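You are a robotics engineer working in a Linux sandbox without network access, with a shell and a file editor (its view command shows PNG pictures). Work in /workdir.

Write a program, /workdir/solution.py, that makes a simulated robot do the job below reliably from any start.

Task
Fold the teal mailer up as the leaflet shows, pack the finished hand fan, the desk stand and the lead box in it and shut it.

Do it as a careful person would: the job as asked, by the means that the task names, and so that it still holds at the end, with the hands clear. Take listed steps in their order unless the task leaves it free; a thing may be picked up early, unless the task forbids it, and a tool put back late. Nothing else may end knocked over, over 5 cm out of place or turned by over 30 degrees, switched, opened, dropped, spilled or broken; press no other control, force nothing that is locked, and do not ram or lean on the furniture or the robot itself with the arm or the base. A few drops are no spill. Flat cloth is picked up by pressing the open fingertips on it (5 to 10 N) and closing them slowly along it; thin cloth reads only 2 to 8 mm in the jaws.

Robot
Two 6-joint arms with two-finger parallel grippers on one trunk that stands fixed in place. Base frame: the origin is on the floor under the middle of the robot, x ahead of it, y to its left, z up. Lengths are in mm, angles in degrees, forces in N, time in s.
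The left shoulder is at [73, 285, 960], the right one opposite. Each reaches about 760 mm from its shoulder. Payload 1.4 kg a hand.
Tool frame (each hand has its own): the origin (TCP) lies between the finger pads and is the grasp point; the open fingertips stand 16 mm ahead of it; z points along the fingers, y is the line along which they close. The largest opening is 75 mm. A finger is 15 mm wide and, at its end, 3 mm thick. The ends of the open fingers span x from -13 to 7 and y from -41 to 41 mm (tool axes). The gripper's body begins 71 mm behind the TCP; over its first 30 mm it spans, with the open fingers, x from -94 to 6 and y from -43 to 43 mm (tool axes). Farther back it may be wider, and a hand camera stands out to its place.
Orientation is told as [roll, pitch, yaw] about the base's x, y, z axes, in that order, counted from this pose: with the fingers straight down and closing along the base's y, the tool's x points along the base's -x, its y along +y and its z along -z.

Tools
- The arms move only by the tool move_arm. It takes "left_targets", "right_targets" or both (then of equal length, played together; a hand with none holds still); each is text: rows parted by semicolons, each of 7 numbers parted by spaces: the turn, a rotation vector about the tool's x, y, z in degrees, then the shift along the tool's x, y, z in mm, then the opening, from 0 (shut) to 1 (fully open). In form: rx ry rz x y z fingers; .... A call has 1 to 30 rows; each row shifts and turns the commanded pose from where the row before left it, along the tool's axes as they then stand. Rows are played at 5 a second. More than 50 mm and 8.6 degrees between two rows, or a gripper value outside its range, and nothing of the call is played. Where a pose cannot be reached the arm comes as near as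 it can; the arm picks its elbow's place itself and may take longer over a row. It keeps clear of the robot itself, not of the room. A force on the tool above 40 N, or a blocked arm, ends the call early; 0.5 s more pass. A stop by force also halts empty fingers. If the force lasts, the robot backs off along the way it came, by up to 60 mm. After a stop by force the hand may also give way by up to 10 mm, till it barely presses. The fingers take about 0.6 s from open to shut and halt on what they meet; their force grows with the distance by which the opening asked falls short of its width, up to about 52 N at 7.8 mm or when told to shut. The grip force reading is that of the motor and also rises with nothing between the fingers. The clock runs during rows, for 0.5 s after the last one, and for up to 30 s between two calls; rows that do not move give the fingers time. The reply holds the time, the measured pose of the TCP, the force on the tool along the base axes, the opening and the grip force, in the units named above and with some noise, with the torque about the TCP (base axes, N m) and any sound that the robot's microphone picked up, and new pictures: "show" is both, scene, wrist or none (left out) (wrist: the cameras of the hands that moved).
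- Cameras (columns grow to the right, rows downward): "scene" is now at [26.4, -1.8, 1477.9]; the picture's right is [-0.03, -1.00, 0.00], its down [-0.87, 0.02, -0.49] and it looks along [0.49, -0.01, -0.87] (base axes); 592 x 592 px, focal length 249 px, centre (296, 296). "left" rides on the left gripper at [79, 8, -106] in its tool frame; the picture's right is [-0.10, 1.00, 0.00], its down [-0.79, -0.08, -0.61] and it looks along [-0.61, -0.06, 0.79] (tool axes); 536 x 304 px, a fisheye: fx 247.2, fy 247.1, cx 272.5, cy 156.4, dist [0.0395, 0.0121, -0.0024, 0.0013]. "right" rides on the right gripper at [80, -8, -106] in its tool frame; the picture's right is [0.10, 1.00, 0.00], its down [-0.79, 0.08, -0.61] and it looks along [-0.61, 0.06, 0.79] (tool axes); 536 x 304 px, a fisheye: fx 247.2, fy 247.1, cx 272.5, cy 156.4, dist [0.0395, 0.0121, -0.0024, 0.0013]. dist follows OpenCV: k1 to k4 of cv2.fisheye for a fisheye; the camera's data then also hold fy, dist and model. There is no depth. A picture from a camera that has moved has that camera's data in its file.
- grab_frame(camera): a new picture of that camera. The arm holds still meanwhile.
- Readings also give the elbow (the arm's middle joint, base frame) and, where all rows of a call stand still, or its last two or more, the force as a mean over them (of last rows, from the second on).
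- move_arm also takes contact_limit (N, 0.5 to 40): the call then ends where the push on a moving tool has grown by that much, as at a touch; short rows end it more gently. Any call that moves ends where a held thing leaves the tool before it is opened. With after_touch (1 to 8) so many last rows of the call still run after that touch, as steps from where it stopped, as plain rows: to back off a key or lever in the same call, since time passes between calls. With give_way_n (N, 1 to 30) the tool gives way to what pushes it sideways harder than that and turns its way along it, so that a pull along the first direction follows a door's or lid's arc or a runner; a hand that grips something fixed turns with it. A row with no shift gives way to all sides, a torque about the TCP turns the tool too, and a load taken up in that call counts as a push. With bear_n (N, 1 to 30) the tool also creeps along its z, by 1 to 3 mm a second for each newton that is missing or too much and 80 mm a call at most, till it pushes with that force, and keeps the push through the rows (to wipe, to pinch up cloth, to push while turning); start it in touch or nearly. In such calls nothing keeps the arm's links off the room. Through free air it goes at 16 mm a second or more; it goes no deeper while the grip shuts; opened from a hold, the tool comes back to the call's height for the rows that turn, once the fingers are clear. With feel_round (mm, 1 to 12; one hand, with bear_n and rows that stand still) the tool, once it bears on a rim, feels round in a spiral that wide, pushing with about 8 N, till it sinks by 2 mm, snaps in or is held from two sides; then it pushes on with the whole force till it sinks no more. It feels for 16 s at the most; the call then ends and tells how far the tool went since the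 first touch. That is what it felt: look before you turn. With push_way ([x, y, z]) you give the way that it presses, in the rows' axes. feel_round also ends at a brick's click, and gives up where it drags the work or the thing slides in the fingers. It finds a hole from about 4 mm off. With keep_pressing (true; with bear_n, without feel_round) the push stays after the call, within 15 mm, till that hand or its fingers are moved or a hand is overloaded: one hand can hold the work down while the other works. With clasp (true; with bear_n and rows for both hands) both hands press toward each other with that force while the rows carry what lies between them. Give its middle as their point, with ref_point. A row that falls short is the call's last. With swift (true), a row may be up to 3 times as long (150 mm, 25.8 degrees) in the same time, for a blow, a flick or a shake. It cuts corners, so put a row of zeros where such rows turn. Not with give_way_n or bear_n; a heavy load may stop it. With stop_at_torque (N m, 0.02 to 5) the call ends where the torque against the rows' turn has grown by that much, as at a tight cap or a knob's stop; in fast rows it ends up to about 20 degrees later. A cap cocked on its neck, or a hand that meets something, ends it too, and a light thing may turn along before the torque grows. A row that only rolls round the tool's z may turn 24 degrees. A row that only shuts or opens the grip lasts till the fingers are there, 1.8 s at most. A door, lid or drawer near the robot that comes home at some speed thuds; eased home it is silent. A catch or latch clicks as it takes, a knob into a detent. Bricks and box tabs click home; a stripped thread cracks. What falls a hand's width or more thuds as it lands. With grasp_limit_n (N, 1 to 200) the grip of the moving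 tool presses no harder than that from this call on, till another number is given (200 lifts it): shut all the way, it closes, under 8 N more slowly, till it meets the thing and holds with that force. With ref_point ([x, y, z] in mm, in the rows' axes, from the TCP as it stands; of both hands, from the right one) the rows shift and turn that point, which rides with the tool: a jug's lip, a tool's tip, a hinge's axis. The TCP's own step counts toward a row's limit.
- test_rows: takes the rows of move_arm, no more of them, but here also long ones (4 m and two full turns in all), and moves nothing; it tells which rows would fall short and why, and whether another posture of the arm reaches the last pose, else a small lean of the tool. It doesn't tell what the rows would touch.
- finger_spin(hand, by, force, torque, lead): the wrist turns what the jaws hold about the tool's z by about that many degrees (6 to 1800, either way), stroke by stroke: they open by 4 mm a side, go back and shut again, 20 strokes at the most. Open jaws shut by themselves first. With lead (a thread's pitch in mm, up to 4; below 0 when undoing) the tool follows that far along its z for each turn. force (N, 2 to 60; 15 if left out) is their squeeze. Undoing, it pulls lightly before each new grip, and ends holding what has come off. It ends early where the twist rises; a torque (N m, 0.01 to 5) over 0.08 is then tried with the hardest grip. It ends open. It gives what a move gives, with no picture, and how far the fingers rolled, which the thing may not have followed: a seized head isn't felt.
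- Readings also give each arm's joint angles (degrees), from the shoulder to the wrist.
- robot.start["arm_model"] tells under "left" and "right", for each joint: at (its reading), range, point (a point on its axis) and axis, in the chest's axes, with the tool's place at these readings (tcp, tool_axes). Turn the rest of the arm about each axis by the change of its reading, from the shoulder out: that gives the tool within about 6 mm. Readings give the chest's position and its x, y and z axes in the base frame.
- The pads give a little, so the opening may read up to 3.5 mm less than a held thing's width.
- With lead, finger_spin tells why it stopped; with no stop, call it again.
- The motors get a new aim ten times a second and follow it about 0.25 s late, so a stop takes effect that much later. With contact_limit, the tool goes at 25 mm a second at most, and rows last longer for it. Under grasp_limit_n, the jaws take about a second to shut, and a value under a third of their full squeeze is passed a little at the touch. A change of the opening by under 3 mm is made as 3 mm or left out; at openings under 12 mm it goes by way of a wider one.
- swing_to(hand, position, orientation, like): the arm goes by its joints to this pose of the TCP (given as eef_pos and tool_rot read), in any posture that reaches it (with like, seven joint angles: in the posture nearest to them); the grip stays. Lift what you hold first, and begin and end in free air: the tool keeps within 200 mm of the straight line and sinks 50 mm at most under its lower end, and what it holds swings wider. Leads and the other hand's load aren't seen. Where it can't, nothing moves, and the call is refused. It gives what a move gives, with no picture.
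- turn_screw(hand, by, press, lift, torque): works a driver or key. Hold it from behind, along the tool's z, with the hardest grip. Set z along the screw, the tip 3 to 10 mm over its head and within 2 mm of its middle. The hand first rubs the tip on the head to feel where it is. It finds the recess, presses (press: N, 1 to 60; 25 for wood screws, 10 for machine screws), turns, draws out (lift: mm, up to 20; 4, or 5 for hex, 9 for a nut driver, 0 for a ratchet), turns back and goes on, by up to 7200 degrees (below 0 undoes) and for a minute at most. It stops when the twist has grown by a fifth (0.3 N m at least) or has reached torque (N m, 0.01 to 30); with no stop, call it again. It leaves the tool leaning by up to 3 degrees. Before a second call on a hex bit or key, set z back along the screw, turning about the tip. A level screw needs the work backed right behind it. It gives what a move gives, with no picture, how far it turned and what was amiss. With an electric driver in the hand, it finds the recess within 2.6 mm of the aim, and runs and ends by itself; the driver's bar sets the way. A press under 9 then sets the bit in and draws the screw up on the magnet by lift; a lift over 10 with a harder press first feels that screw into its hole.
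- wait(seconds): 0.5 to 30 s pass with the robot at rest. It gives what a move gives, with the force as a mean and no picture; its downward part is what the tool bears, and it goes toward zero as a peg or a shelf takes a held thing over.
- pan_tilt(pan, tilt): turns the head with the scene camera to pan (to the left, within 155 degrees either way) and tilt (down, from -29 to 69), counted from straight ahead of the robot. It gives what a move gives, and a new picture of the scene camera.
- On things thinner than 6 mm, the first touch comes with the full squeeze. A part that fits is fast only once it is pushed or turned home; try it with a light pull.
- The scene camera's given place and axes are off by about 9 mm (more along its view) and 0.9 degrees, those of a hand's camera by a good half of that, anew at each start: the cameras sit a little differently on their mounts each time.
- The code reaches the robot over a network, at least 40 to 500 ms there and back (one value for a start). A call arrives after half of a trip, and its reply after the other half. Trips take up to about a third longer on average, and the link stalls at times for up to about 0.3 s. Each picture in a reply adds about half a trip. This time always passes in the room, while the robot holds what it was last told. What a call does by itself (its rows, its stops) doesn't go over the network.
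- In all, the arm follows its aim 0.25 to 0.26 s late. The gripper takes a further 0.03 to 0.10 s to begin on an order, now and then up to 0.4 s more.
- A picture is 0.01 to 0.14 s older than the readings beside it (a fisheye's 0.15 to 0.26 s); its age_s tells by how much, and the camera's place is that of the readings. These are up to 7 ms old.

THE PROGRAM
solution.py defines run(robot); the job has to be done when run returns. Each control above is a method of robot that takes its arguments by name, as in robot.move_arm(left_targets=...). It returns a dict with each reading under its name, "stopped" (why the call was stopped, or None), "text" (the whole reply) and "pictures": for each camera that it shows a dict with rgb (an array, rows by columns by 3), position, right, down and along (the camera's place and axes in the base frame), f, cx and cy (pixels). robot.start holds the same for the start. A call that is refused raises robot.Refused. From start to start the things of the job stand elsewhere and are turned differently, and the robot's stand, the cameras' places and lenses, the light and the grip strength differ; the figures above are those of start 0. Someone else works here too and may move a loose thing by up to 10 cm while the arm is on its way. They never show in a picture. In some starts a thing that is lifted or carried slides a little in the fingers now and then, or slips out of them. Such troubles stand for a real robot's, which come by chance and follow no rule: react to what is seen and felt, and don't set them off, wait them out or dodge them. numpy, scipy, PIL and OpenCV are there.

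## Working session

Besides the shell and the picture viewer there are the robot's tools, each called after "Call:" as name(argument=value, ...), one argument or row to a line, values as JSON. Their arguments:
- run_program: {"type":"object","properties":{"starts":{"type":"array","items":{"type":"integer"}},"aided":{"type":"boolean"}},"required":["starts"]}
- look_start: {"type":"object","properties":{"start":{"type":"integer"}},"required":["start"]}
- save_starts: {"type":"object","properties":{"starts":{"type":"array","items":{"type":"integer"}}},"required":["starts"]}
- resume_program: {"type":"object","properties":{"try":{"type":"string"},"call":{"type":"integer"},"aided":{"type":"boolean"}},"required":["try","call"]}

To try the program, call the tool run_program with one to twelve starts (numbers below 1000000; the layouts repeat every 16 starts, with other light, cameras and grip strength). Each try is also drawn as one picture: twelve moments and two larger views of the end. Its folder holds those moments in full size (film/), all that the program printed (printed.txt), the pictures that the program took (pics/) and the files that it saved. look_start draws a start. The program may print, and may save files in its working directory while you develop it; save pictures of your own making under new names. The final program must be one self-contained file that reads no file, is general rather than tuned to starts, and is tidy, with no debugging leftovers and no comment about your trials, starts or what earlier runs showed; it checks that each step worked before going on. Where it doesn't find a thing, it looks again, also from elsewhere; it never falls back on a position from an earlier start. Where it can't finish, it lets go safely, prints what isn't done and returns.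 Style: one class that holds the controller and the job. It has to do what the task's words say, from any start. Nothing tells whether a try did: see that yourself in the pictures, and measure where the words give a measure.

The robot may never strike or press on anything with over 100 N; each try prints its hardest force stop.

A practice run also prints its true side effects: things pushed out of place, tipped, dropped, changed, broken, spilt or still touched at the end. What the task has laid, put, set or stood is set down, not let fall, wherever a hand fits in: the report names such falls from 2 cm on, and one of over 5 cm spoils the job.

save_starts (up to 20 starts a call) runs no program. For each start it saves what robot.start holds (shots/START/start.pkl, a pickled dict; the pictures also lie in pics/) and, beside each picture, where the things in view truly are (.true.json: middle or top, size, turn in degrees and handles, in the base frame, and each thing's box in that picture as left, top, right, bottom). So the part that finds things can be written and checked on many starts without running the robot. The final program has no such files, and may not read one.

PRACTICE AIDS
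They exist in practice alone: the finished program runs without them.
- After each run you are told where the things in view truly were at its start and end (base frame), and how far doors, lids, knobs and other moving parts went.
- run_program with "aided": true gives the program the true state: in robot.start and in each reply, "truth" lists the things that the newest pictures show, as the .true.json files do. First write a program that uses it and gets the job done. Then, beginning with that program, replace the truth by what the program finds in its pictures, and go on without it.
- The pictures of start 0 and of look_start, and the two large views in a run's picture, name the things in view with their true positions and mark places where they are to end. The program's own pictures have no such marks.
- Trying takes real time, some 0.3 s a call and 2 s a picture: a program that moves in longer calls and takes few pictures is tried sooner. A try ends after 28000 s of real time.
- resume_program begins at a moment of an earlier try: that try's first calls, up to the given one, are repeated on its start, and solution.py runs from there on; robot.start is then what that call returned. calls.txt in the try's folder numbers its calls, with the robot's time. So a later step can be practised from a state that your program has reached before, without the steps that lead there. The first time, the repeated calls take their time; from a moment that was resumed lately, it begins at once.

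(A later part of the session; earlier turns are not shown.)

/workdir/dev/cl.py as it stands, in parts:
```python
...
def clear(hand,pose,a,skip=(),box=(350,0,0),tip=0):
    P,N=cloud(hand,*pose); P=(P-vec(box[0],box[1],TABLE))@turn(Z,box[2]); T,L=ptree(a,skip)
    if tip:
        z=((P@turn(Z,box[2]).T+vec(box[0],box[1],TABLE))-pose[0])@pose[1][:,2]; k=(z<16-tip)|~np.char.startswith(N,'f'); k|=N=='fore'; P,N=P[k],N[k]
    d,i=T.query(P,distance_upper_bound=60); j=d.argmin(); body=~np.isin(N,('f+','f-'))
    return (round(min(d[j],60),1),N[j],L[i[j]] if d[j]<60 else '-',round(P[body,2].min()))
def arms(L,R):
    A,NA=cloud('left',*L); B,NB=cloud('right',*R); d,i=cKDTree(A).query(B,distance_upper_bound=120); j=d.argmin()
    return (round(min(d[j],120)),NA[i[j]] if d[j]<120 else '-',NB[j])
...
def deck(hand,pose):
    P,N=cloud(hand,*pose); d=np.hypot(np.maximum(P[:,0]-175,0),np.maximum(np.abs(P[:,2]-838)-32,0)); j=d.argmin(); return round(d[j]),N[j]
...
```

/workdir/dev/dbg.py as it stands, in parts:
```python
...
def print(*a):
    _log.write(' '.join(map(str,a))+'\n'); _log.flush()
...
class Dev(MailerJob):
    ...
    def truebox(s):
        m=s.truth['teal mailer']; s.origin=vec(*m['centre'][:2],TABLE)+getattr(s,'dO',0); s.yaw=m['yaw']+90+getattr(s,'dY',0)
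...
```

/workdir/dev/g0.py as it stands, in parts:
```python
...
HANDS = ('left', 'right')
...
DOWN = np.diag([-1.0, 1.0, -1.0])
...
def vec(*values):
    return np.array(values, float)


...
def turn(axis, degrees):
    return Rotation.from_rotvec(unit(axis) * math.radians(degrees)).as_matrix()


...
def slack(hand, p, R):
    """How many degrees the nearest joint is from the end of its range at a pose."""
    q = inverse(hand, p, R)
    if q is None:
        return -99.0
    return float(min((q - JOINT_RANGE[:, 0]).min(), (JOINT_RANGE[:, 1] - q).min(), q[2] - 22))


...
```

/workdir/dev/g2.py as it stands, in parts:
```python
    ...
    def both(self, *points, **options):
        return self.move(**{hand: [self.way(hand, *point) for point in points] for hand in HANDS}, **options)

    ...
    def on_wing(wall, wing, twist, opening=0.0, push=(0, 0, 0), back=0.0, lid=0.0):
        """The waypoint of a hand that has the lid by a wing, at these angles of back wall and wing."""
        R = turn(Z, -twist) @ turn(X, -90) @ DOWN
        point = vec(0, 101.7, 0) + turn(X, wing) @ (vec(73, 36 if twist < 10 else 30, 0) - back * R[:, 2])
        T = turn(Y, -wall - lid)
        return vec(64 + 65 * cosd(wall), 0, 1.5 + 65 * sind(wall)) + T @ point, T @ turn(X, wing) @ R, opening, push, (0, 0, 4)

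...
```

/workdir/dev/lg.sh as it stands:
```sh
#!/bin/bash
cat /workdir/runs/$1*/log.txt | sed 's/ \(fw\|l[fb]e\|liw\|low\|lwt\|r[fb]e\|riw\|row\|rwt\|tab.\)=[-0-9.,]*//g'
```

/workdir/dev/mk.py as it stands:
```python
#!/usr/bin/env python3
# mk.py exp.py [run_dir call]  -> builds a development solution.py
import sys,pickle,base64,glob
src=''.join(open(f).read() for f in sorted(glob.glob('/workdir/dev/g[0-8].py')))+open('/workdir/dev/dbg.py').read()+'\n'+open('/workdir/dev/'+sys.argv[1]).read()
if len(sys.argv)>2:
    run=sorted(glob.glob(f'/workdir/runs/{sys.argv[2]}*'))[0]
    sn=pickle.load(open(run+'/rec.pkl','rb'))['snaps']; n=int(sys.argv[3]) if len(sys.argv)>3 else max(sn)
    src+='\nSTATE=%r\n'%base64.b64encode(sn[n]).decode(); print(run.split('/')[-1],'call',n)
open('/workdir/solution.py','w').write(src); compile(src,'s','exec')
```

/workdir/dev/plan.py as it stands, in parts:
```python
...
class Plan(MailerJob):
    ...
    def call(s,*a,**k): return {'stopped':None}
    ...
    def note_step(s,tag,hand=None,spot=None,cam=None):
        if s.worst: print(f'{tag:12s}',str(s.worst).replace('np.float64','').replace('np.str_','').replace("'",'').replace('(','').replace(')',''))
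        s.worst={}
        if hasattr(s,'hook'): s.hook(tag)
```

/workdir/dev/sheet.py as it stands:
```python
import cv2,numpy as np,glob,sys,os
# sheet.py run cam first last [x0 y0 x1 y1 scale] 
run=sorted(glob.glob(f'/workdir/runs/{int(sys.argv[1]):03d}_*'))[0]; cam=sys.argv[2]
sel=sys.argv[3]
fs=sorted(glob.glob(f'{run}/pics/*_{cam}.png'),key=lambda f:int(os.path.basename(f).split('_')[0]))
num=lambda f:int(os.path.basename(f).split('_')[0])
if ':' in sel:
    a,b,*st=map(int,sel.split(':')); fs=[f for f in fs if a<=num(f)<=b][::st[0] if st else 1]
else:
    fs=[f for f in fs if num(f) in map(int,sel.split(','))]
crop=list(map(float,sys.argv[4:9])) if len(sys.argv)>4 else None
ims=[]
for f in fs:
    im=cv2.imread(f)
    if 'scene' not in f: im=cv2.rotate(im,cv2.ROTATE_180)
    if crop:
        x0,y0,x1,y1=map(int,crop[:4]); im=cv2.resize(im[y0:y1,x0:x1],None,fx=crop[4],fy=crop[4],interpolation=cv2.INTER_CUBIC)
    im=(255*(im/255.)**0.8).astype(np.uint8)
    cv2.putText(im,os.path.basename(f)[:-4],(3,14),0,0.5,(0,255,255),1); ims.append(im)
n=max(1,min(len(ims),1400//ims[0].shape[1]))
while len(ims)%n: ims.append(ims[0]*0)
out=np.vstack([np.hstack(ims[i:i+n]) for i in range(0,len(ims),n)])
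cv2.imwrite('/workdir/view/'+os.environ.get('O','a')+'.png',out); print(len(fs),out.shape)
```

Call:
resume_program(
  try="061_start0",
  call=266,
  aided=true,
)

```text
start 0: the program ran to its end; ended at 483 s after 66 calls; force stops 0; side effects: none; picture: runs/062_start0/film.png
truly, at the start (base frame, mm): teal mailer middle [402.0, -107.0, 741.0], turned -88.0 degrees; finished hand fan middle [641.0, 224.0, 762.0], turned 95.0 degrees; teal mailer inside top [406.0, -107.0, 743.0], turned -88.0 degrees; desk stand middle [478.0, -407.0, 753.0], turned -51.0 degrees; lead box middle [575.0, -397.0, 751.0], turned 175.0 degrees; teal mailer left front ear middle [303.0, 29.0, 741.0], turned to -0.0 degrees (shut 90.0, open 0.0); teal mailer front wall middle [306.0, -109.0, 741.0], turned to 0.0 degrees (shut 90.0, open 0.0); teal mailer left outer wall middle [398.0, 39.0, 741.0], turned to 0.0 degrees (shut 90.0, open 0.0); teal mailer left wall top middle [397.0, 75.0, 741.0], turned to 0.0 degrees (shut 90.0, open 0.0); teal mailer left inner wall middle [396.0, 110.0, 741.0], turned to 0.0 degrees (shut 90.0, open 0.0); teal mailer left back ear middle [493.0, 35.0, 741.0], turned to 0.0 degrees (shut 90.0, open 0.0); folded orange t-shirt middle [510.0, -624.0, 769.0], turned -89.0 degrees; teal mailer right front ear middle [311.0, -248.0, 741.0], turned to -0.0 degrees (shut 90.0, open 0.0); folded orange t-shirt middle [516.0, -632.0, 749.0], turned -91.0 degrees; teal mailer back wall middle [499.0, -104.0, 741.0], turned to -0.0 degrees (shut 90.0, open 0.0); teal mailer right outer wall middle [406.0, -253.0, 741.0], turned to 0.0 degrees (shut 90.0, open 0.0)
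truly, at the end (base frame, mm): teal mailer middle [378.0, -32.0, 741.0], turned -89.0 degrees; finished hand fan middle [358.0, -42.0, 765.0], turned -88.0 degrees; teal mailer inside top [382.0, -32.0, 743.0], turned -89.0 degrees; desk stand middle [418.0, -4.0, 756.0], turned 91.0 degrees; lead box middle [420.0, -80.0, 754.0], turned -89.0 degrees; teal mailer right lid wing middle [444.0, -157.0, 870.0], turned to -0.1 degrees (shut 90.0, open 0.0); teal mailer left lid wing middle [439.0, 95.0, 870.0], turned to 0.8 degrees (shut 90.0, open 0.0); teal mailer left wall top middle [376.0, 78.0, 807.0], turned to 81.0 degrees (shut 90.0, open 0.0); teal mailer right wall top middle [379.0, -142.0, 807.0], turned to 79.6 degrees (shut 90.0, open 0.0); teal mailer left outer wall middle [375.0, 81.0, 774.0], turned to 89.6 degrees (shut 90.0, open 0.0); teal mailer right outer wall middle [380.0, -146.0, 774.0], turned to 89.7 degrees (shut 90.0, open 0.0); teal mailer left inner wall middle [376.0, 74.0, 776.0], turned to 98.3 degrees (shut 90.0, open 0.0); teal mailer right front ear middle [344.0, -143.0, 773.0], turned to 89.6 degrees (shut 90.0, open 0.0); teal mailer right inner wall middle [379.0, -139.0, 776.0], turned to 99.7 degrees (shut 90.0, open 0.0); teal mailer right back ear middle [415.0, -142.0, 773.0], turned to 89.6 degrees (shut 90.0, open 0.0); teal mailer lid middle [442.0, -31.0, 869.0], turned to 1.1 degrees (shut 90.0, open 0.0)
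truly, parts that move: teal mailer left front ear turns from 90 (shut) to 0 (open) degrees: -0 at the start, -0 to 89.9 on the way, 89.6 at the end; teal mailer front wall turns from 90 (shut) to 0 (open) degrees: 0 at the start, 0 to 90 on the way, 89.4 at the end; teal mailer left outer wall turns from 90 (shut) to 0 (open) degrees: 0 at the start, 0 to 90.3 on the way, 89.6 at the end; teal mailer left wall top turns from 90 (shut) to 0 (open) degrees: 0 at the start, 0 to 82 on the way, 81 at the end; teal mailer left inner wall turns from 90 (shut) to 0 (open) degrees: 0 at the start, 0 to 98.5 on the way, 98.3 at the end; teal mailer left back ear turns from 90 (shut) to 0 (open) degrees: 0 at the start, 0 to 89.6 on the way, 89.6 at the end; teal mailer right front ear turns from 90 (shut) to 0 (open) degrees: -0 at the start, -0 to 89.6 on the way, 89.6 at the end; teal mailer back wall turns from 90 (shut) to 0 (open) degrees: -0 at the start, -0 to 89.2 on the way, 89.2 at the end
```

```bash
cd /workdir && dev/lg.sh 062
```

```text
grasp (0, -20, 0)
[275 405s] shut: r [  91.6 -373.1    7.3] e=[4.2 0.2 0.3] r=1.0 F=[ 1.6  0.9 -0.2] o=37.1 | box 378 -31 741 2 0 
[280 416s] over: r [10.1 19.8 66.7] e=[-0.6 -0.2  0.6] r=0.4 F=[-3.2 -2.2 -0.7] o=37.1 | box 378 -31 741 2 0 bw=89 
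[284 420s] down: r [39.3 21.  18.7] e=[1.6 1.  0.5] r=0.3 F=[-1.6 -1.   1.3] o=37.1 | box 378 -31 741 2 0 bw=89 
   items {' box': (41, -49, 14, -91, 0), 'tand': (37, 27, 24, 89, 30), ' fan': (272, 246, 22, 93, 0)}
[288 423s] away: r [ -4.7  19.3 109.2] e=[ 3.6 -0.7  3.1] r=1.1 F=[ 2.1  1.1 -0.9] o=45.1 | box 380 -31 741 2 0 bw=89 
   items {' box': (41, -49, 14, -90, 0), 'tand': (41, 28, 16, 90, 0), ' fan': (270, 246, 22, 93, 0)}
grasp (0, -10, -15)
[298 440s] shut: l [253.4 258.3  14.6] e=[-3.   0.4  1.9] r=0.7 F=[ 0.4 -0.3  5.3] o=46.4 | box 380 -31 741 2 0 
[304 450s] aside: l [102.4 387.4  93.2] e=[-4.5 -4.  -6.1] r=2.0 F=[-0.5 -0.7 -0.5] o=62.0 | box 380 -31 741 2 0 
   items {' box': (41, -49, 14, -90, 0), 'tand': (41, 28, 16, 90, 0), ' fan': (99, 361, 22, -2, 0)}
grasp (0, 0, 0)
[313 460s] shut: l [ 89.2 367.2   7.1] e=[4.5 0.3 0.1] r=1.0 F=[-1.  -0.7  0.7] o=41.7 | box 380 -31 741 2 0 
[321 472s] over: l [-12.    1.   94.3] e=[-2.   3.  -2.7] r=1.0 F=[-1.9  3.8 -1.8] o=41.7 | box 380 -31 741 2 0 bw=89 
   items {' box': (41, -49, 14, -90, 0), 'tand': (41, 28, 16, 90, 0), ' fan': (-15, -7, 107, -91, 2)}
[326 476s] down: l [-19.8  -2.2  12.1] e=[-0.8 -0.2  2.1] r=0.4 F=[0.6 0.6 3.4] o=41.7 | box 380 -31 741 2 0 bw=89 
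[329 480s] away: l [-16.1  -1.7 107.9] e=[-1.1  0.3  0.9] r=0.5 F=[-0.3 -0.5 -1. ] o=44.7 | box 378 -32 741 1 0 bw=89 
   items {' box': (41, -49, 14, -90, 0), 'tand': (40, 27, 16, 90, 0), ' fan': (-20, -10, 25, -89, 0)}
[332 483s] packed: l [-27.8 276.5 124.7] e=[-7.8 -3.5 -5.3] r=1.6 F=[0.6 0.2 0.3] o=44.7 | box 378 -32 741 1 0 
== MARK end call 332 t 482.8
```

```bash
cd /workdir
cat > dev/g5.py <<'E'

    # ------------------------------------------------------------------ shutting

    @staticmethod
    def on_lid(lid, point):
        """A point of the lid's frame (from its crease outward, left, inward) in the box frame."""
        return vec(64.5, 0, 66.5) + turn(Y, -90 - lid) @ point

    def fold_wings(self):
        """Pinch both wings and fold them in."""
        way = self.on_wing
        self.both(((30, 280, 170), (45, 10, 20), 0.7), way(89, 3, 21, 0.7, back=55), step=35)
        self.both(way(89, 3, 21, 0.7), step=14)
        self.both(*[way(89, 3, 21)] * 3, grasp_limit_n=200)
        self.note_step('wings', 'left')
        self.both(*[way(89, a, 21, push=-1.5 * Z) for a in np.linspace(10, 84, 7)], step=14)
        self.call('wait', seconds=3)
        self.note_step('folded', 'left')
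        self.both(way(89, 55, 21), way(89, 52, 21, 0.3), way(89, 52, 21, 0.3), way(89, 52, 21, 0.3, back=42), step=16)
        self.note_step('released', 'left')

    def tuck_wings(self, last=58):
        """Push both wings in with the fingertips, and draw the lid down by them."""
        def way(lid, wing, force=0.0, down=0.0, off=0.0):
            point = vec(88, 101.7, 0) + turn(X, wing) @ vec(0, 37, -4 - off)
            return self.on_lid(lid, point), (62, 15, 0), 0, (0, -force, -down)

        self.both(((0, 200, 165), (62, 25, 0), 0), way(0, 45, off=18), step=25)
        self.note_step('beside', 'left')
        self.both(way(0, 50), way(0, 65, 2.5), way(2, 82, 5, 0.5), way(6, 100, 7, 1.5), step=8)
        self.note_step('pushed', 'left')
        for part in ((15, 25), (33, 42), (50, last)):
            self.both(*[way(lid, 100, 7, 2.5) for lid in part], step=8)
            self.note_step(f'lid {part[-1]}', 'left')
        self.call('wait', seconds=3)
        self.both(way(last, 90, 1, 1), way(last - 4, 90, off=25), step=12)
        self.note_step('off', 'left')
E
cat > dev/t.py <<'E'
exec(open('/workdir/dev/plan.py').read())
S=dict(fw=90,bw=89,low=90,lwt=90,liw=90,row=90,rwt=90,riw=90,lfe=90,lbe=90,rfe=90,rbe=90)
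for x in (378,430):
    s=Plan((x,-20,0)); s.a.update(S); s.skip=('base','llw','rlw')
    s.goal={h:s.way(h,(-20,280,130),(0,10,70))[:2] for h in HANDS}
    s.fold_wings(); s.tuck_wings()
    def flap(l,f): return s.on_lid(l,vec(124.7,0,0)+turn(Y,-f)@vec(38,0,-4))
    for LB in ((40,0,60),(45,5,0),(45,-10,30)):
      for LA in ((30,25,80),(35,30,60),(45,25,45)):
        out=[]
        for l,f in ((50,0),(88,45),(65,95),(66,110)):
            A=s.way('right',flap(l,f)+10*Y,LA,0)[:3]; B=s.way('left',s.on_lid(l,vec(18,10,-4)),LB,0)[:3]; a=dict(S,lid=l,tf=f,llw=90,rlw=90)
            out.append((slack('right',*A[:2]),slack('left',*B[:2]),arms(B,A)[0],deck('right',A)[0],clear('right',A,a,(),s.box,12)[0],clear('right',A,a,(),s.box,12)[3],clear('left',B,a,(),s.box,12)[0]))
        print(x,LB,LA,np.min(out,0))
E
python3 dev/t.py
```

```text
wings        {arms: 120, -, f+, slack: 17, r, 63, -171, 154, deck: 149, cam, l, box: 16.3, f+, lid, r, 65, -120, 135, low: 85, l}
folded       {arms: 120, -, f+, slack: 20, r, 50, -111, 135, deck: 83, cam, l, box: 14.9, f+, lid, l, 47, 103, 135, low: 86, l}
released     {arms: 120, -, f+, slack: 16, r, 20, -137, 151, deck: 88, cam, l, box: 15.2, f+, lid, l, 50, 112, 135, low: 88, l}
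beside       {arms: 120, -, f+, slack: 22, r, 0, -200, 165, deck: 71, cam, r, box: 41.5, f-, lid, l, 53, 143, 154, low: 128, l}
pushed       {arms: 120, -, f+, slack: 26, r, 38, -128, 154, deck: 103, cam, l, box: 32.2, f-, lid, l, 32, 120, 154, low: 146, r}
lid 25       {arms: 120, -, f+, slack: 29, r, 5, -99, 141, deck: 74, cam, l, box: 41.5, f-root, lid, l, 5, 99, 141, low: 126, r}
lid 42       {arms: 120, -, f+, slack: 29, r, -14, -99, 120, deck: 54, cam, l, box: 35.7, f+, lwt, l, -21, 99, 107, low: 103, r}
lid 58       {arms: 120, -, f+, slack: 29, r, -26, -99, 94, deck: 45, cam, l, box: 10.6, f+, lwt, l, -29, 99, 81, low: 77, r}
off          {arms: 120, -, f+, slack: 26, r, -28, -130, 88, deck: 45, cam, l, box: 9.8, f+, lwt, l, -29, 105, 81, low: 77, r}
378 (40, 0, 60) (30, 25, 80) [28.8 54.  71.  32.   0.7 84.   2.4]
378 (40, 0, 60) (35, 30, 60) [22.5 54.  70.  13.   0.3 62.   2.4]
378 (40, 0, 60) (45, 25, 45) [19.2 54.  64.   6.   0.4 46.   2.4]
378 (45, 5, 0) (30, 25, 80) [28.8 50.3 60.  32.   0.7 84.   0.9]
378 (45, 5, 0) (35, 30, 60) [22.5 50.3 69.  13.   0.3 62.   0.9]
378 (45, 5, 0) (45, 25, 45) [19.2 50.3 87.   6.   0.4 46.   0.9]
378 (45, -10, 30) (30, 25, 80) [28.8 43.2 92.  32.   0.7 84.   3.5]
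378 (45, -10, 30) (35, 30, 60) [22.5 43.2 90.  13.   0.3 62.   3.5]
378 (45, -10, 30) (45, 25, 45) [19.2 43.2 94.   6.   0.4 46.   3.5]
wings        {arms: 120, -, f+, slack: 17, r, 30, -280, 170, deck: 193, cam, l, box: 16.3, f+, lid, r, 65, -120, 135, low: 85, l}
folded       {arms: 120, -, f+, slack: 22, r, 63, -120, 135, deck: 133, l4, r, box: 14.9, f+, lid, l, 47, 103, 135, low: 86, l}
released     {arms: 120, -, f+, slack: 27, r, 20, -137, 151, deck: 140, cam, l, box: 15.2, f+, lid, l, 50, 112, 135, low: 88, l}
beside       {arms: 120, -, f+, slack: 23, r, 0, -200, 165, deck: 123, cam, r, box: 41.5, f-, lid, l, 53, 143, 154, low: 128, l}
pushed       {arms: 120, -, f+, slack: 27, r, 38, -128, 154, deck: 153, cam, l, box: 32.2, f-, lid, l, 32, 120, 154, low: 146, r}
lid 25       {arms: 120, -, f+, slack: 28, r, 5, -99, 141, deck: 125, cam, l, box: 41.5, f-root, lid, l, 5, 99, 141, low: 126, r}
lid 42       {arms: 120, -, f+, slack: 28, r, -14, -99, 120, deck: 106, cam, l, box: 35.7, f+, lwt, l, -21, 99, 107, low: 103, r}
lid 58       {arms: 120, -, f+, slack: 29, r, -26, -99, 94, deck: 97, cam, l, box: 10.6, f+, lwt, l, -29, 99, 81, low: 77, r}
off          {arms: 120, -, f+, slack: 26, r, -28, -130, 88, deck: 97, cam, l, box: 9.8, f+, lwt, l, -29, 105, 81, low: 77, r}
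430 (40, 0, 60) (30, 25, 80) [36.7 45.1 71.  84.   0.7 84.   2.4]
430 (40, 0, 60) (35, 30, 60) [30.8 45.1 70.  65.   0.3 62.   2.4]
430 (40, 0, 60) (45, 25, 45) [29.3 45.1 64.  57.   0.4 46.   2.4]
430 (45, 5, 0) (30, 25, 80) [36.7 49.1 60.  84.   0.7 84.   0.9]
430 (45, 5, 0) (35, 30, 60) [30.8 49.1 69.  65.   0.3 62.   0.9]
430 (45, 5, 0) (45, 25, 45) [29.3 49.1 87.  57.   0.4 46.   0.9]
430 (45, -10, 30) (30, 25, 80) [36.7 18.6 92.  84.   0.7 84.   3.5]
430 (45, -10, 30) (35, 30, 60) [30.8 18.6 90.  65.   0.3 62.   3.5]
430 (45, -10, 30) (45, 25, 45) [29.3 18.6 94.  57.   0.4 46.   3.5]
```

```bash
cd /workdir && cat > dev/e20.py <<'E'
def exp(s):
    s.truebox(); s.fold_wings(); s.truebox(); s.tuck_wings(); s.call('wait',seconds=4); s.note_step('later','right')
E
python3 dev/mk.py e20.py 062 332
```

```text
062_start0 call 332
```

Call:
resume_program(
  try="062_start0",
  call=332,
  aided=true,
)

```text
start 0: the program ran to its end; ended at 528 s after 25 calls; force stops 0; side effects: none; picture: runs/063_start0/film.png
truly, at the start (base frame, mm): teal mailer middle [402.0, -107.0, 741.0], turned -88.0 degrees; finished hand fan middle [641.0, 224.0, 762.0], turned 95.0 degrees; teal mailer inside top [406.0, -107.0, 743.0], turned -88.0 degrees; desk stand middle [478.0, -407.0, 753.0], turned -51.0 degrees; lead box middle [575.0, -397.0, 751.0], turned 175.0 degrees; teal mailer left front ear middle [303.0, 29.0, 741.0], turned to -0.0 degrees (shut 90.0, open 0.0); teal mailer front wall middle [306.0, -109.0, 741.0], turned to 0.0 degrees (shut 90.0, open 0.0); teal mailer left outer wall middle [398.0, 39.0, 741.0], turned to 0.0 degrees (shut 90.0, open 0.0); teal mailer left wall top middle [397.0, 75.0, 741.0], turned to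 0.0 degrees (shut 90.0, open 0.0); teal mailer left inner wall middle [396.0, 110.0, 741.0], turned to 0.0 degrees (shut 90.0, open 0.0); teal mailer left back ear middle [493.0, 35.0, 741.0], turned to 0.0 degrees (shut 90.0, open 0.0); folded orange t-shirt middle [510.0, -624.0, 769.0], turned -89.0 degrees; teal mailer right front ear middle [311.0, -248.0, 741.0], turned to -0.0 degrees (shut 90.0, open 0.0); folded orange t-shirt middle [516.0, -632.0, 749.0], turned -91.0 degrees; teal mailer back wall middle [499.0, -104.0, 741.0], turned to -0.0 degrees (shut 90.0, open 0.0); teal mailer right outer wall middle [406.0, -253.0, 741.0], turned to 0.0 degrees (shut 90.0, open 0.0)
truly, at the end (base frame, mm): teal mailer middle [369.0, 1.0, 741.0], turned -124.0 degrees; finished hand fan middle [361.0, 5.0, 765.0], turned -122.0 degrees; teal mailer inside top [373.0, -2.0, 743.0], turned -124.0 degrees; desk stand middle [421.0, 0.0, 756.0], turned 56.0 degrees; lead box middle [379.0, -65.0, 754.0], turned -124.0 degrees; teal mailer right lid wing middle [340.0, -125.0, 869.0], turned to 40.5 degrees (shut 90.0, open 0.0); teal mailer left wall top middle [430.0, 92.0, 807.0], turned to 80.9 degrees (shut 90.0, open 0.0); teal mailer front wall middle [316.0, 36.0, 774.0], turned to 89.5 degrees (shut 90.0, open 0.0); teal mailer right wall top middle [308.0, -91.0, 807.0], turned to 79.5 degrees (shut 90.0, open 0.0); teal mailer left inner wall middle [428.0, 89.0, 776.0], turned to 98.4 degrees (shut 90.0, open 0.0); teal mailer left outer wall middle [432.0, 95.0, 774.0], turned to 89.6 degrees (shut 90.0, open 0.0); teal mailer right outer wall middle [306.0, -94.0, 774.0], turned to 89.7 degrees (shut 90.0, open 0.0); teal mailer right inner wall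 middle [310.0, -88.0, 776.0], turned to 99.8 degrees (shut 90.0, open 0.0); teal mailer left lid wing middle [471.0, 76.0, 869.0], turned to 46.1 degrees (shut 90.0, open 0.0); teal mailer lid middle [420.0, -33.0, 869.0], turned to 1.6 degrees (shut 90.0, open 0.0); teal mailer back wall middle [422.0, -35.0, 774.0], turned to 90.7 degrees (shut 90.0, open 0.0)
truly, parts that move: teal mailer left front ear turns from 90 (shut) to 0 (open) degrees: -0 at the start, -0 to -0 on the way, -0 at the end; teal mailer front wall turns from 90 (shut) to 0 (open) degrees: 0 at the start, 0 to 90 on the way, 89.5 at the end; teal mailer left outer wall turns from 90 (shut) to 0 (open) degrees: 0 at the start, 0 to 89.6 on the way, 89.6 at the end; teal mailer left wall top turns from 90 (shut) to 0 (open) degrees: 0 at the start, 0 to 81.1 on the way, 80.9 at the end; teal mailer left inner wall turns from 90 (shut) to 0 (open) degrees: 0 at the start, 0 to 98.4 on the way, 98.4 at the end; teal mailer left back ear turns from 90 (shut) to 0 (open) degrees: 0 at the start, 0 to 89.6 on the way, 89.6 at the end; teal mailer right front ear turns from 90 (shut) to 0 (open) degrees: -0 at the start, -0 to -0 on the way, -0 at the end; teal mailer back wall turns from 90 (shut) to 0 (open) degrees: -0 at the start, -0 to 90.7 on the way, 90.7 at the end
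```

```bash
cd /workdir && dev/lg.sh 063; python3 dev/sheet.py 63 scene 390:500 220 200 400 360 1.5
```

```text
[336 492s] wings: l [ 58.  113.9 138.5] e=[-7.4 -6.5  3.3] r=2.7 F=[-2.3  0.8  1.3] o=2.1 | box 376 -34 741 3 0 rwing=6 
[339 500s] folded: l [ 48.9 108.4 138.4] e=[1.3 4.8 2.9] r=1.6 F=[-1.8  2.6  3.3] o=2.1 | box 375 -33 743 2 2 lwing=83 rwing=84 
[341 503s] released: l [ 11.9 135.3 144.3] e=[-9.  -2.1 -6.7] r=1.4 F=[ 1.3 -1.  -1. ] o=22.1 | box 380 -37 741 2 0 lwing=46 rwing=47 
  # 342 move_arm ['stopped in row 13 (right hand): the held thing left the tool; the commanded pose is now the measured one']
[344 508s] beside: l [ 53.6 142.8 155.6] e=[-0.3 -0.6  1.1] r=0.6 F=[-2.  -0.9 -1.3] o=0.0 | box 401 -61 741 -19 0 lwing=46 rwing=34 
[346 511s] pushed: l [  8.9  87.5 151.3] e=[ -9.5 -11.7   1.2] r=2.7 F=[ 2.2  0.5 -0.7] o=0.0 | box 380 -5 741 -28 0 lwing=46 l=2 rwing=35 
[348 513s] lid 25: l [-16.8  90.1 127.1] e=[-10.5  -9.1  -3.5] r=2.1 F=[ 1.7 -0.2  0.1] o=0.0 | box 371 -2 741 -32 0 lwing=46 l=2 rwing=35 
[350 515s] lid 42: l [-31.7  90.9 104.8] e=[-9.7 -8.3 -2.2] r=2.1 F=[1.  0.9 0.4] o=0.0 | box 369 0 741 -33 0 lwing=46 rwing=41 
[352 517s] lid 58: l [-38.4  90.8  80.3] e=[-8.6 -8.5 -1.3] r=1.8 F=[0.6 0.3 1.4] o=0.0 | box 369 1 741 -34 0 lwing=46 rwing=41 
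[355 523s] off: l [-29.6 130.9  85.4] e=[-1.1  0.2 -2.9] r=0.7 F=[ 0.3 -0.6 -1.8] o=0.0 | box 369 1 741 -34 0 lwing=46 rwing=40 
[357 528s] later: r [ -32.5 -129.5   83.4] e=[-4.   1.2 -4.9] r=1.1 F=[-0.6  0.3 -0.4] o=0.0 | box 369 1 741 -34 0 lwing=46 rwing=40 
== MARK end call 357 t 527.5
11 (720, 1350, 3)
```

View /workdir/view/a.png

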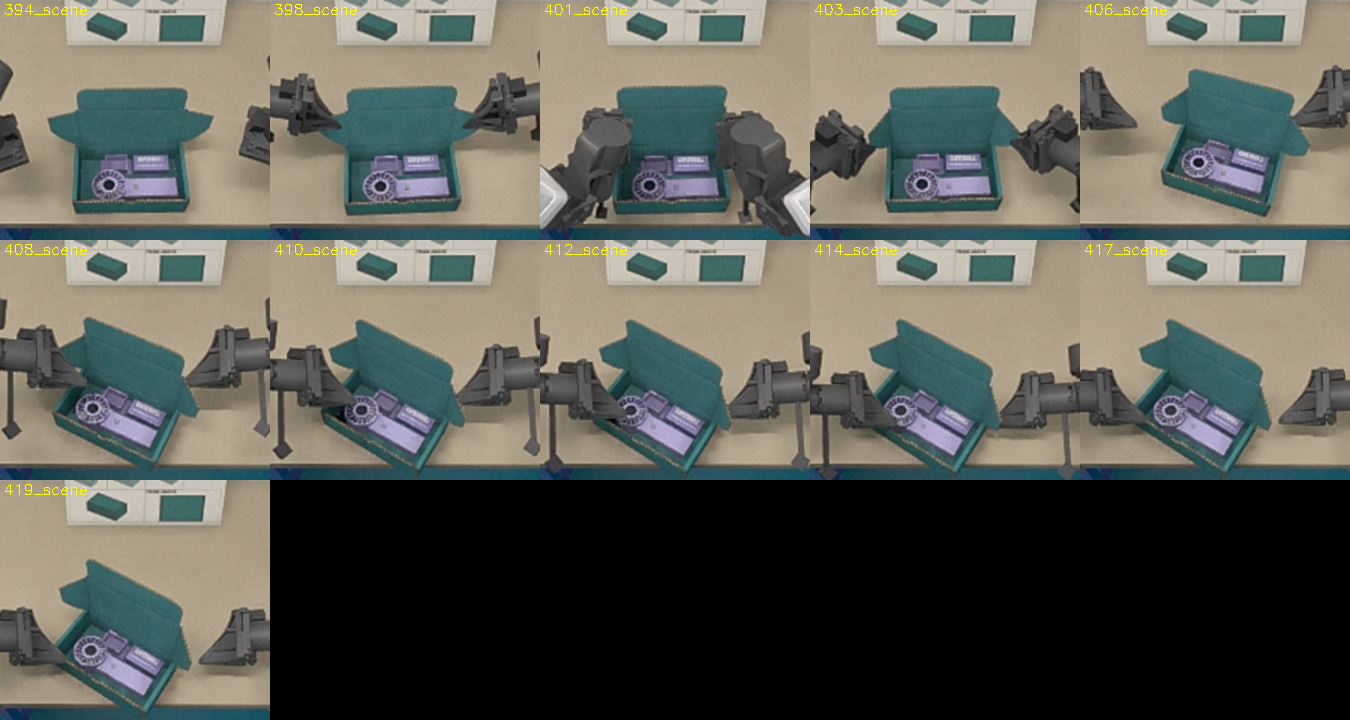

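```bash
cd /workdir && python3 - <<'E'
s=open('/workdir/dev/g5.py').read()
s=s.replace("""        self.both(way(89, 55, 21), way(89, 52, 21, 0.3), way(89, 52, 21, 0.3), way(89, 52, 21, 0.3, back=42), step=16)
""","""        self.release_wings()

    def release_wings(self):
        way = self.on_wing
        self.both(way(89, 55, 21), way(89, 50, 21, 0.35), way(89, 50, 21, 0.35), way(89, 50, 21, 0.35, back=70), step=16)
""").replace("((0, 200, 165), (62, 25, 0), 0), way(0, 45, off=18)","((20, 185, 160), (62, 25, 0), 0), way(0, 45, off=18)")
open('/workdir/dev/g5.py','w').write(s)
E
cat > dev/e20.py <<'E'
def exp(s):
    s.release_wings(); s.truebox(); s.tuck_wings(); s.call('wait',seconds=4); s.note_step('later','right')
E
python3 dev/mk.py e20.py 063 339
```

```text
063_start0 call 339
```

Call:
resume_program(
  try="063_start0",
  call=339,
  aided=true,
)

```text
start 0: the program ran to its end; ended at 527 s after 17 calls; force stops 0; side effects: fan box right dust is still touched; fan box left dust is still touched; picture: runs/064_start0/film.png
truly, at the start (base frame, mm): teal mailer middle [402.0, -107.0, 741.0], turned -88.0 degrees; finished hand fan middle [641.0, 224.0, 762.0], turned 95.0 degrees; teal mailer inside top [406.0, -107.0, 743.0], turned -88.0 degrees; desk stand middle [478.0, -407.0, 753.0], turned -51.0 degrees; lead box middle [575.0, -397.0, 751.0], turned 175.0 degrees; teal mailer left front ear middle [303.0, 29.0, 741.0], turned to -0.0 degrees (shut 90.0, open 0.0); teal mailer front wall middle [306.0, -109.0, 741.0], turned to 0.0 degrees (shut 90.0, open 0.0); teal mailer left outer wall middle [398.0, 39.0, 741.0], turned to 0.0 degrees (shut 90.0, open 0.0); teal mailer left wall top middle [397.0, 75.0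, 741.0], turned to 0.0 degrees (shut 90.0, open 0.0); teal mailer left inner wall middle [396.0, 110.0, 741.0], turned to 0.0 degrees (shut 90.0, open 0.0); teal mailer left back ear middle [493.0, 35.0, 741.0], turned to 0.0 degrees (shut 90.0, open 0.0); folded orange t-shirt middle [510.0, -624.0, 769.0], turned -89.0 degrees; teal mailer right front ear middle [311.0, -248.0, 741.0], turned to -0.0 degrees (shut 90.0, open 0.0); folded orange t-shirt middle [516.0, -632.0, 749.0], turned -91.0 degrees; teal mailer back wall middle [499.0, -104.0, 741.0], turned to -0.0 degrees (shut 90.0, open 0.0); teal mailer right outer wall middle [406.0, -253.0, 741.0], turned to 0.0 degrees (shut 90.0, open 0.0)
truly, at the end (base frame, mm): teal mailer middle [268.0, -48.0, 718.0], turned -90.0 degrees; finished hand fan middle [229.0, -59.0, 710.0], turned -94.0 degrees; desk stand middle [274.0, -19.0, 746.0], turned 80.0 degrees; lead box middle [261.0, -98.0, 728.0], turned -94.0 degrees; teal mailer left lid wing middle [201.0, 73.0, 831.0], turned to 42.0 degrees (shut 90.0, open 0.0); teal mailer left outer wall middle [244.0, 66.0, 740.0], turned to 89.6 degrees (shut 90.0, open 0.0); teal mailer right outer wall middle [244.0, -161.0, 741.0], turned to 89.7 degrees (shut 90.0, open 0.0); teal mailer right inner wall middle [243.0, -154.0, 742.0], turned to 99.8 degrees (shut 90.0, open 0.0); teal mailer left wall top middle [219.0, 63.0, 762.0], turned to 80.8 degrees (shut 90.0, open 0.0); teal mailer right lid wing middle [201.0, -167.0, 832.0], turned to 43.3 degrees (shut 90.0, open 0.0); teal mailer right wall top middle [220.0, -158.0, 763.0], turned to 79.5 degrees (shut 90.0, open 0.0); teal mailer back wall middle [287.0, -47.0, 787.0], turned to 90.9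 degrees (shut 90.0, open 0.0); teal mailer lid middle [211.0, -47.0, 844.0], turned to 6.2 degrees (shut 90.0, open 0.0); teal mailer front wall middle [201.0, -48.0, 692.0], turned to 89.5 degrees (shut 90.0, open 0.0); teal mailer tuck flap middle [137.0, -47.0, 897.0], turned to 0.1 degrees (shut 90.0, open 0.0); black charging lead middle [429.0, 513.0, 742.0]
truly, parts that move: teal mailer left front ear turns from 90 (shut) to 0 (open) degrees: -0 at the start, -0 to -0 on the way, -0 at the end; teal mailer front wall turns from 90 (shut) to 0 (open) degrees: 0 at the start, 0 to 89.5 on the way, 89.5 at the end; teal mailer left outer wall turns from 90 (shut) to 0 (open) degrees: 0 at the start, 0 to 89.6 on the way, 89.6 at the end; teal mailer left wall top turns from 90 (shut) to 0 (open) degrees: 0 at the start, 0 to 81 on the way, 80.8 at the end; teal mailer left inner wall turns from 90 (shut) to 0 (open) degrees: 0 at the start, 0 to 98.4 on the way, 98.4 at the end; teal mailer left back ear turns from 90 (shut) to 0 (open) degrees: 0 at the start, 0 to 0 on the way, 0 at the end; teal mailer right front ear turns from 90 (shut) to 0 (open) degrees: -0 at the start, -0 to -0 on the way, -0 at the end; teal mailer back wall turns from 90 (shut) to 0 (open) degrees: -0 at the start, -0 to 91.2 on the way, 90.9 at the end
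```

```bash
cd /workdir && dev/lg.sh 064
```

```text
[341 504s] released: l [ -6.1 152.6 156.2] e=[-8.4 -3.2 -5.2] r=1.5 F=[ 1.4 -0.7  0. ] o=26.1 | box 380 -37 741 2 0 lwing=46 rwing=47 
[343 507s] beside: l [ 48.8 139.3 159.1] e=[-5.1 -4.2  4.6] r=2.4 F=[-1.5  0.  -0.4] o=0.0 | box 380 -37 741 2 0 bw=89 lwing=46 rwing=47 
[345 510s] pushed: l [ 13.8 100.  160.4] e=[-4.6  0.8 10.2] r=3.2 F=[ 1.2 11.5  2.6] o=0.0 | box 338 -42 741 4 0 bw=90 lwing=47 l=4 rwing=47 
[347 513s] lid 25: l [-10.2  99.5 135.7] e=[-3.9  0.3  5.2] r=1.5 F=[ 0.  10.5  3.6] o=0.0 | box 326 -45 741 5 0 bw=91 lwing=47 l=11 rwing=47 
[349 514s] lid 42: l [-26.4  98.1 112.7] e=[-4.4 -1.1  5.6] r=1.9 F=[-0.7 11.2  5.7] o=0.0 | box 307 -48 741 6 0 bw=91 lwing=47 l=10 rwing=47 
[351 516s] lid 58: l [-35.8  97.7  86.7] e=[-6.  -1.6  5. ] r=2.1 F=[ 0.6 10.4  4.4] o=0.0 | box 290 -50 741 6 0 bw=91 lwing=46 l=5 rwing=47 
[354 522s] off: l [-36.2 124.2  92. ] e=[-7.8 -6.5  3.7] r=2.1 F=[-0.8 -1.4 -0.8] o=0.0 | box 268 -48 718 0 48 bw=91 lwing=42 l=6 rwing=43 
[356 527s] later: r [ -27.1 -132.3   87.1] e=[ 1.3 -1.6 -1.2] r=0.7 F=[-1.   1.5  0.3] o=0.0 | box 268 -48 718 0 48 bw=91 lwing=42 l=6 rwing=43 
== MARK end call 356 t 526.8
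```

```bash
cd /workdir
cat > dev/t.py <<'E'
exec(open('/workdir/dev/plan.py').read())
S=dict(fw=90,bw=89,low=90,lwt=90,liw=90,row=90,rwt=90,riw=90,lfe=90,lbe=90,rfe=90,rbe=90)
def on_flap(lid,flap,twist,flip=0,opening=0.,back=0.):
    R=turn(Z,-twist)@turn(X,-90)@DOWN@turn(Z,180*flip)
    T=turn(Y,-89-lid); F=turn(Y,-flap)
    point=vec(124.7,0,0)+F@(vec(26,66,0)-back*R[:,2])
    return vec(65,0,66.5)+T@point,T@F@R,opening,(0,0,0),(0,0,4)
print('flap: slack at world angle 0,30,..150')
for box in ((430,-30,0),(430,-100,0),(430,-30,15),(430,-80,15),(470,-80,15),(390,-80,15),(430,-80,28)):
  s=Plan(box)
  print(box,*[f'tw{tw}'+str([round(slack('left',*s.way('left',*on_flap(0,f,tw))[:2])) for f in range(0,151,30)]) for tw in (-10,0,10,20)])
print('wings')
for x in (400,440,480):
  s=Plan((x,0,0))
  for tw in (21,35,45):
    out=[]
    for l,w in ((0,0),(45,0),(88,0),(25,45),(25,92),(35,92),(45,92),(55,92),(0,110)):
        P={h:s.way(h,*s.on_wing(89,w,tw,lid=l))[:3] for h in HANDS}
        c=clear('left',P['left'],dict(S,llw=w,lid=l),('llw',),s.box)
        out.append(f"{l}/{w}:{slack('left',*P['left'][:2]):.0f},{arms(P['left'],P['right'])[0]},{deck('left',P['left'])[0]},{c[0]:.0f}{c[2]},{c[3]}")
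    print(x,tw,*out)
E
python3 dev/t.py
```

```text
flap: slack at world angle 0,30,..150
(430, -30, 0) tw-10[-18, -32, -38, 1, -53, -42] tw0[10, 11, 12, 10, -1, -31] tw10[14, 20, 24, 7, -13, -24] tw20[23, 30, 36, 4, -24, -36]
(430, -100, 0) tw-10[0, -6, -3, 10, -21, -59] tw0[18, 20, 21, 14, -1, -31] tw10[22, 28, 33, 11, -5, -16] tw20[28, 38, 41, 9, -15, -25]
(430, -30, 15) tw-10[-7, -11, -8, 4, -13, -50] tw0[25, 20, 11, 1, -5, -31] tw10[28, 37, 23, -1, -19, -25] tw20[34, 47, 32, -3, -28, -37]
(430, -80, 15) tw-10[-1, -3, -1, 7, -9, -45] tw0[27, 21, 13, 4, -1, -31] tw10[35, 43, 24, 3, -13, -22] tw20[39, 51, 33, 2, -21, -31]
(470, -80, 15) tw-10[4, 1, 4, 13, -10, -46] tw0[31, 26, 18, 10, -1, -31] tw10[33, 42, 28, 8, -7, -22] tw20[38, 51, 37, 7, -15, -24]
(390, -80, 15) tw-10[-6, -8, -6, 1, -9, -43] tw0[22, 17, 9, -1, -8, -31] tw10[37, 39, 20, -3, -20, -27] tw20[41, 43, 30, -4, -28, -38]
(430, -80, 28) tw-10[-3, -4, -3, 0, -5, -38] tw0[21, 17, 9, -1, -8, -31] tw10[45, 37, 20, -1, -18, -27] tw20[54, 43, 30, 0, -24, -34]
wings
400 21 0/0:19,120,250,16lid,85 45/0:23,120,121,16lid,77 88/0:-40,120,7,4low,28 25/45:-16,120,26,15lid,32 25/92:-24,109,0,15lid,11 35/92:-52,61,0,12fw,-18 45/92:-70,32,0,0lfe,-44 55/92:-80,24,0,0lfe,-67 0/110:30,0,110,13lid,88
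400 35 0/0:34,120,253,16lid,123 45/0:25,120,122,16lid,103 88/0:-48,120,0,4low,29 25/45:17,120,81,15lid,64 25/92:18,96,56,15lid,42 35/92:-17,110,0,15lid,8 45/92:-47,63,0,11lwt,-23 55/92:-67,32,0,0liw,-52 0/110:42,1,108,6tf,126
400 45 0/0:39,120,255,8tf,147 45/0:24,120,126,8tf,120 88/0:-51,120,0,4low,30 25/45:23,120,117,6tf,88 25/92:28,73,77,0tf,67 35/92:14,97,46,0tf,31 45/92:-21,111,0,0tf,-4 55/92:-50,54,0,1fw,-36 0/110:51,1,111,0tf,150
440 21 0/0:19,120,290,16lid,85 45/0:22,120,152,16lid,77 88/0:-28,120,47,4low,28 25/45:-7,120,53,15lid,32 25/92:-17,109,7,15lid,11 35/92:-43,93,0,12fw,-18 45/92:-61,65,4,0lfe,-44 55/92:-71,56,13,0lfe,-67 0/110:33,1,150,13lid,88
440 35 0/0:33,120,292,16lid,123 45/0:34,120,148,16lid,103 88/0:-36,120,13,4low,29 25/45:25,120,99,15lid,64 25/92:20,102,65,15lid,42 35/92:-11,110,7,15lid,8 45/92:-38,95,0,11lwt,-23 55/92:-57,64,0,0liw,-52 0/110:44,1,148,6tf,126
440 45 0/0:32,120,294,8tf,147 45/0:33,120,150,8tf,120 88/0:-39,120,0,4low,30 25/45:31,120,136,6tf,88 25/92:35,81,109,0tf,67 35/92:16,103,52,0tf,31 45/92:-14,111,0,0tf,-4 55/92:-41,86,0,1fw,-36 0/110:53,1,150,0tf,150
480 21 0/0:19,120,298,16lid,85 45/0:22,120,187,16lid,77 88/0:-18,120,87,4low,28 25/45:1,120,88,15lid,32 25/92:-10,109,41,15lid,11 35/92:-34,109,29,12fw,-18 45/92:-51,96,36,0lfe,-44 55/92:-62,87,52,0lfe,-67 0/110:36,1,187,13lid,88
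480 35 0/0:27,120,303,16lid,123 45/0:38,120,179,16lid,103 88/0:-25,120,54,4low,29 25/45:30,120,126,15lid,64 25/92:23,106,86,15lid,42 35/92:-5,110,38,15lid,8 45/92:-30,110,22,11lwt,-23 55/92:-48,95,27,0liw,-52 0/110:46,1,188,6tf,126
480 45 0/0:23,120,303,8tf,147 45/0:40,120,177,8tf,120 88/0:-28,120,35,4low,30 25/45:41,120,160,6tf,88 25/92:43,88,129,0tf,67 35/92:20,107,72,0tf,31 45/92:-8,111,29,0tf,-4 55/92:-32,111,18,1fw,-36 0/110:54,1,190,0tf,150
```

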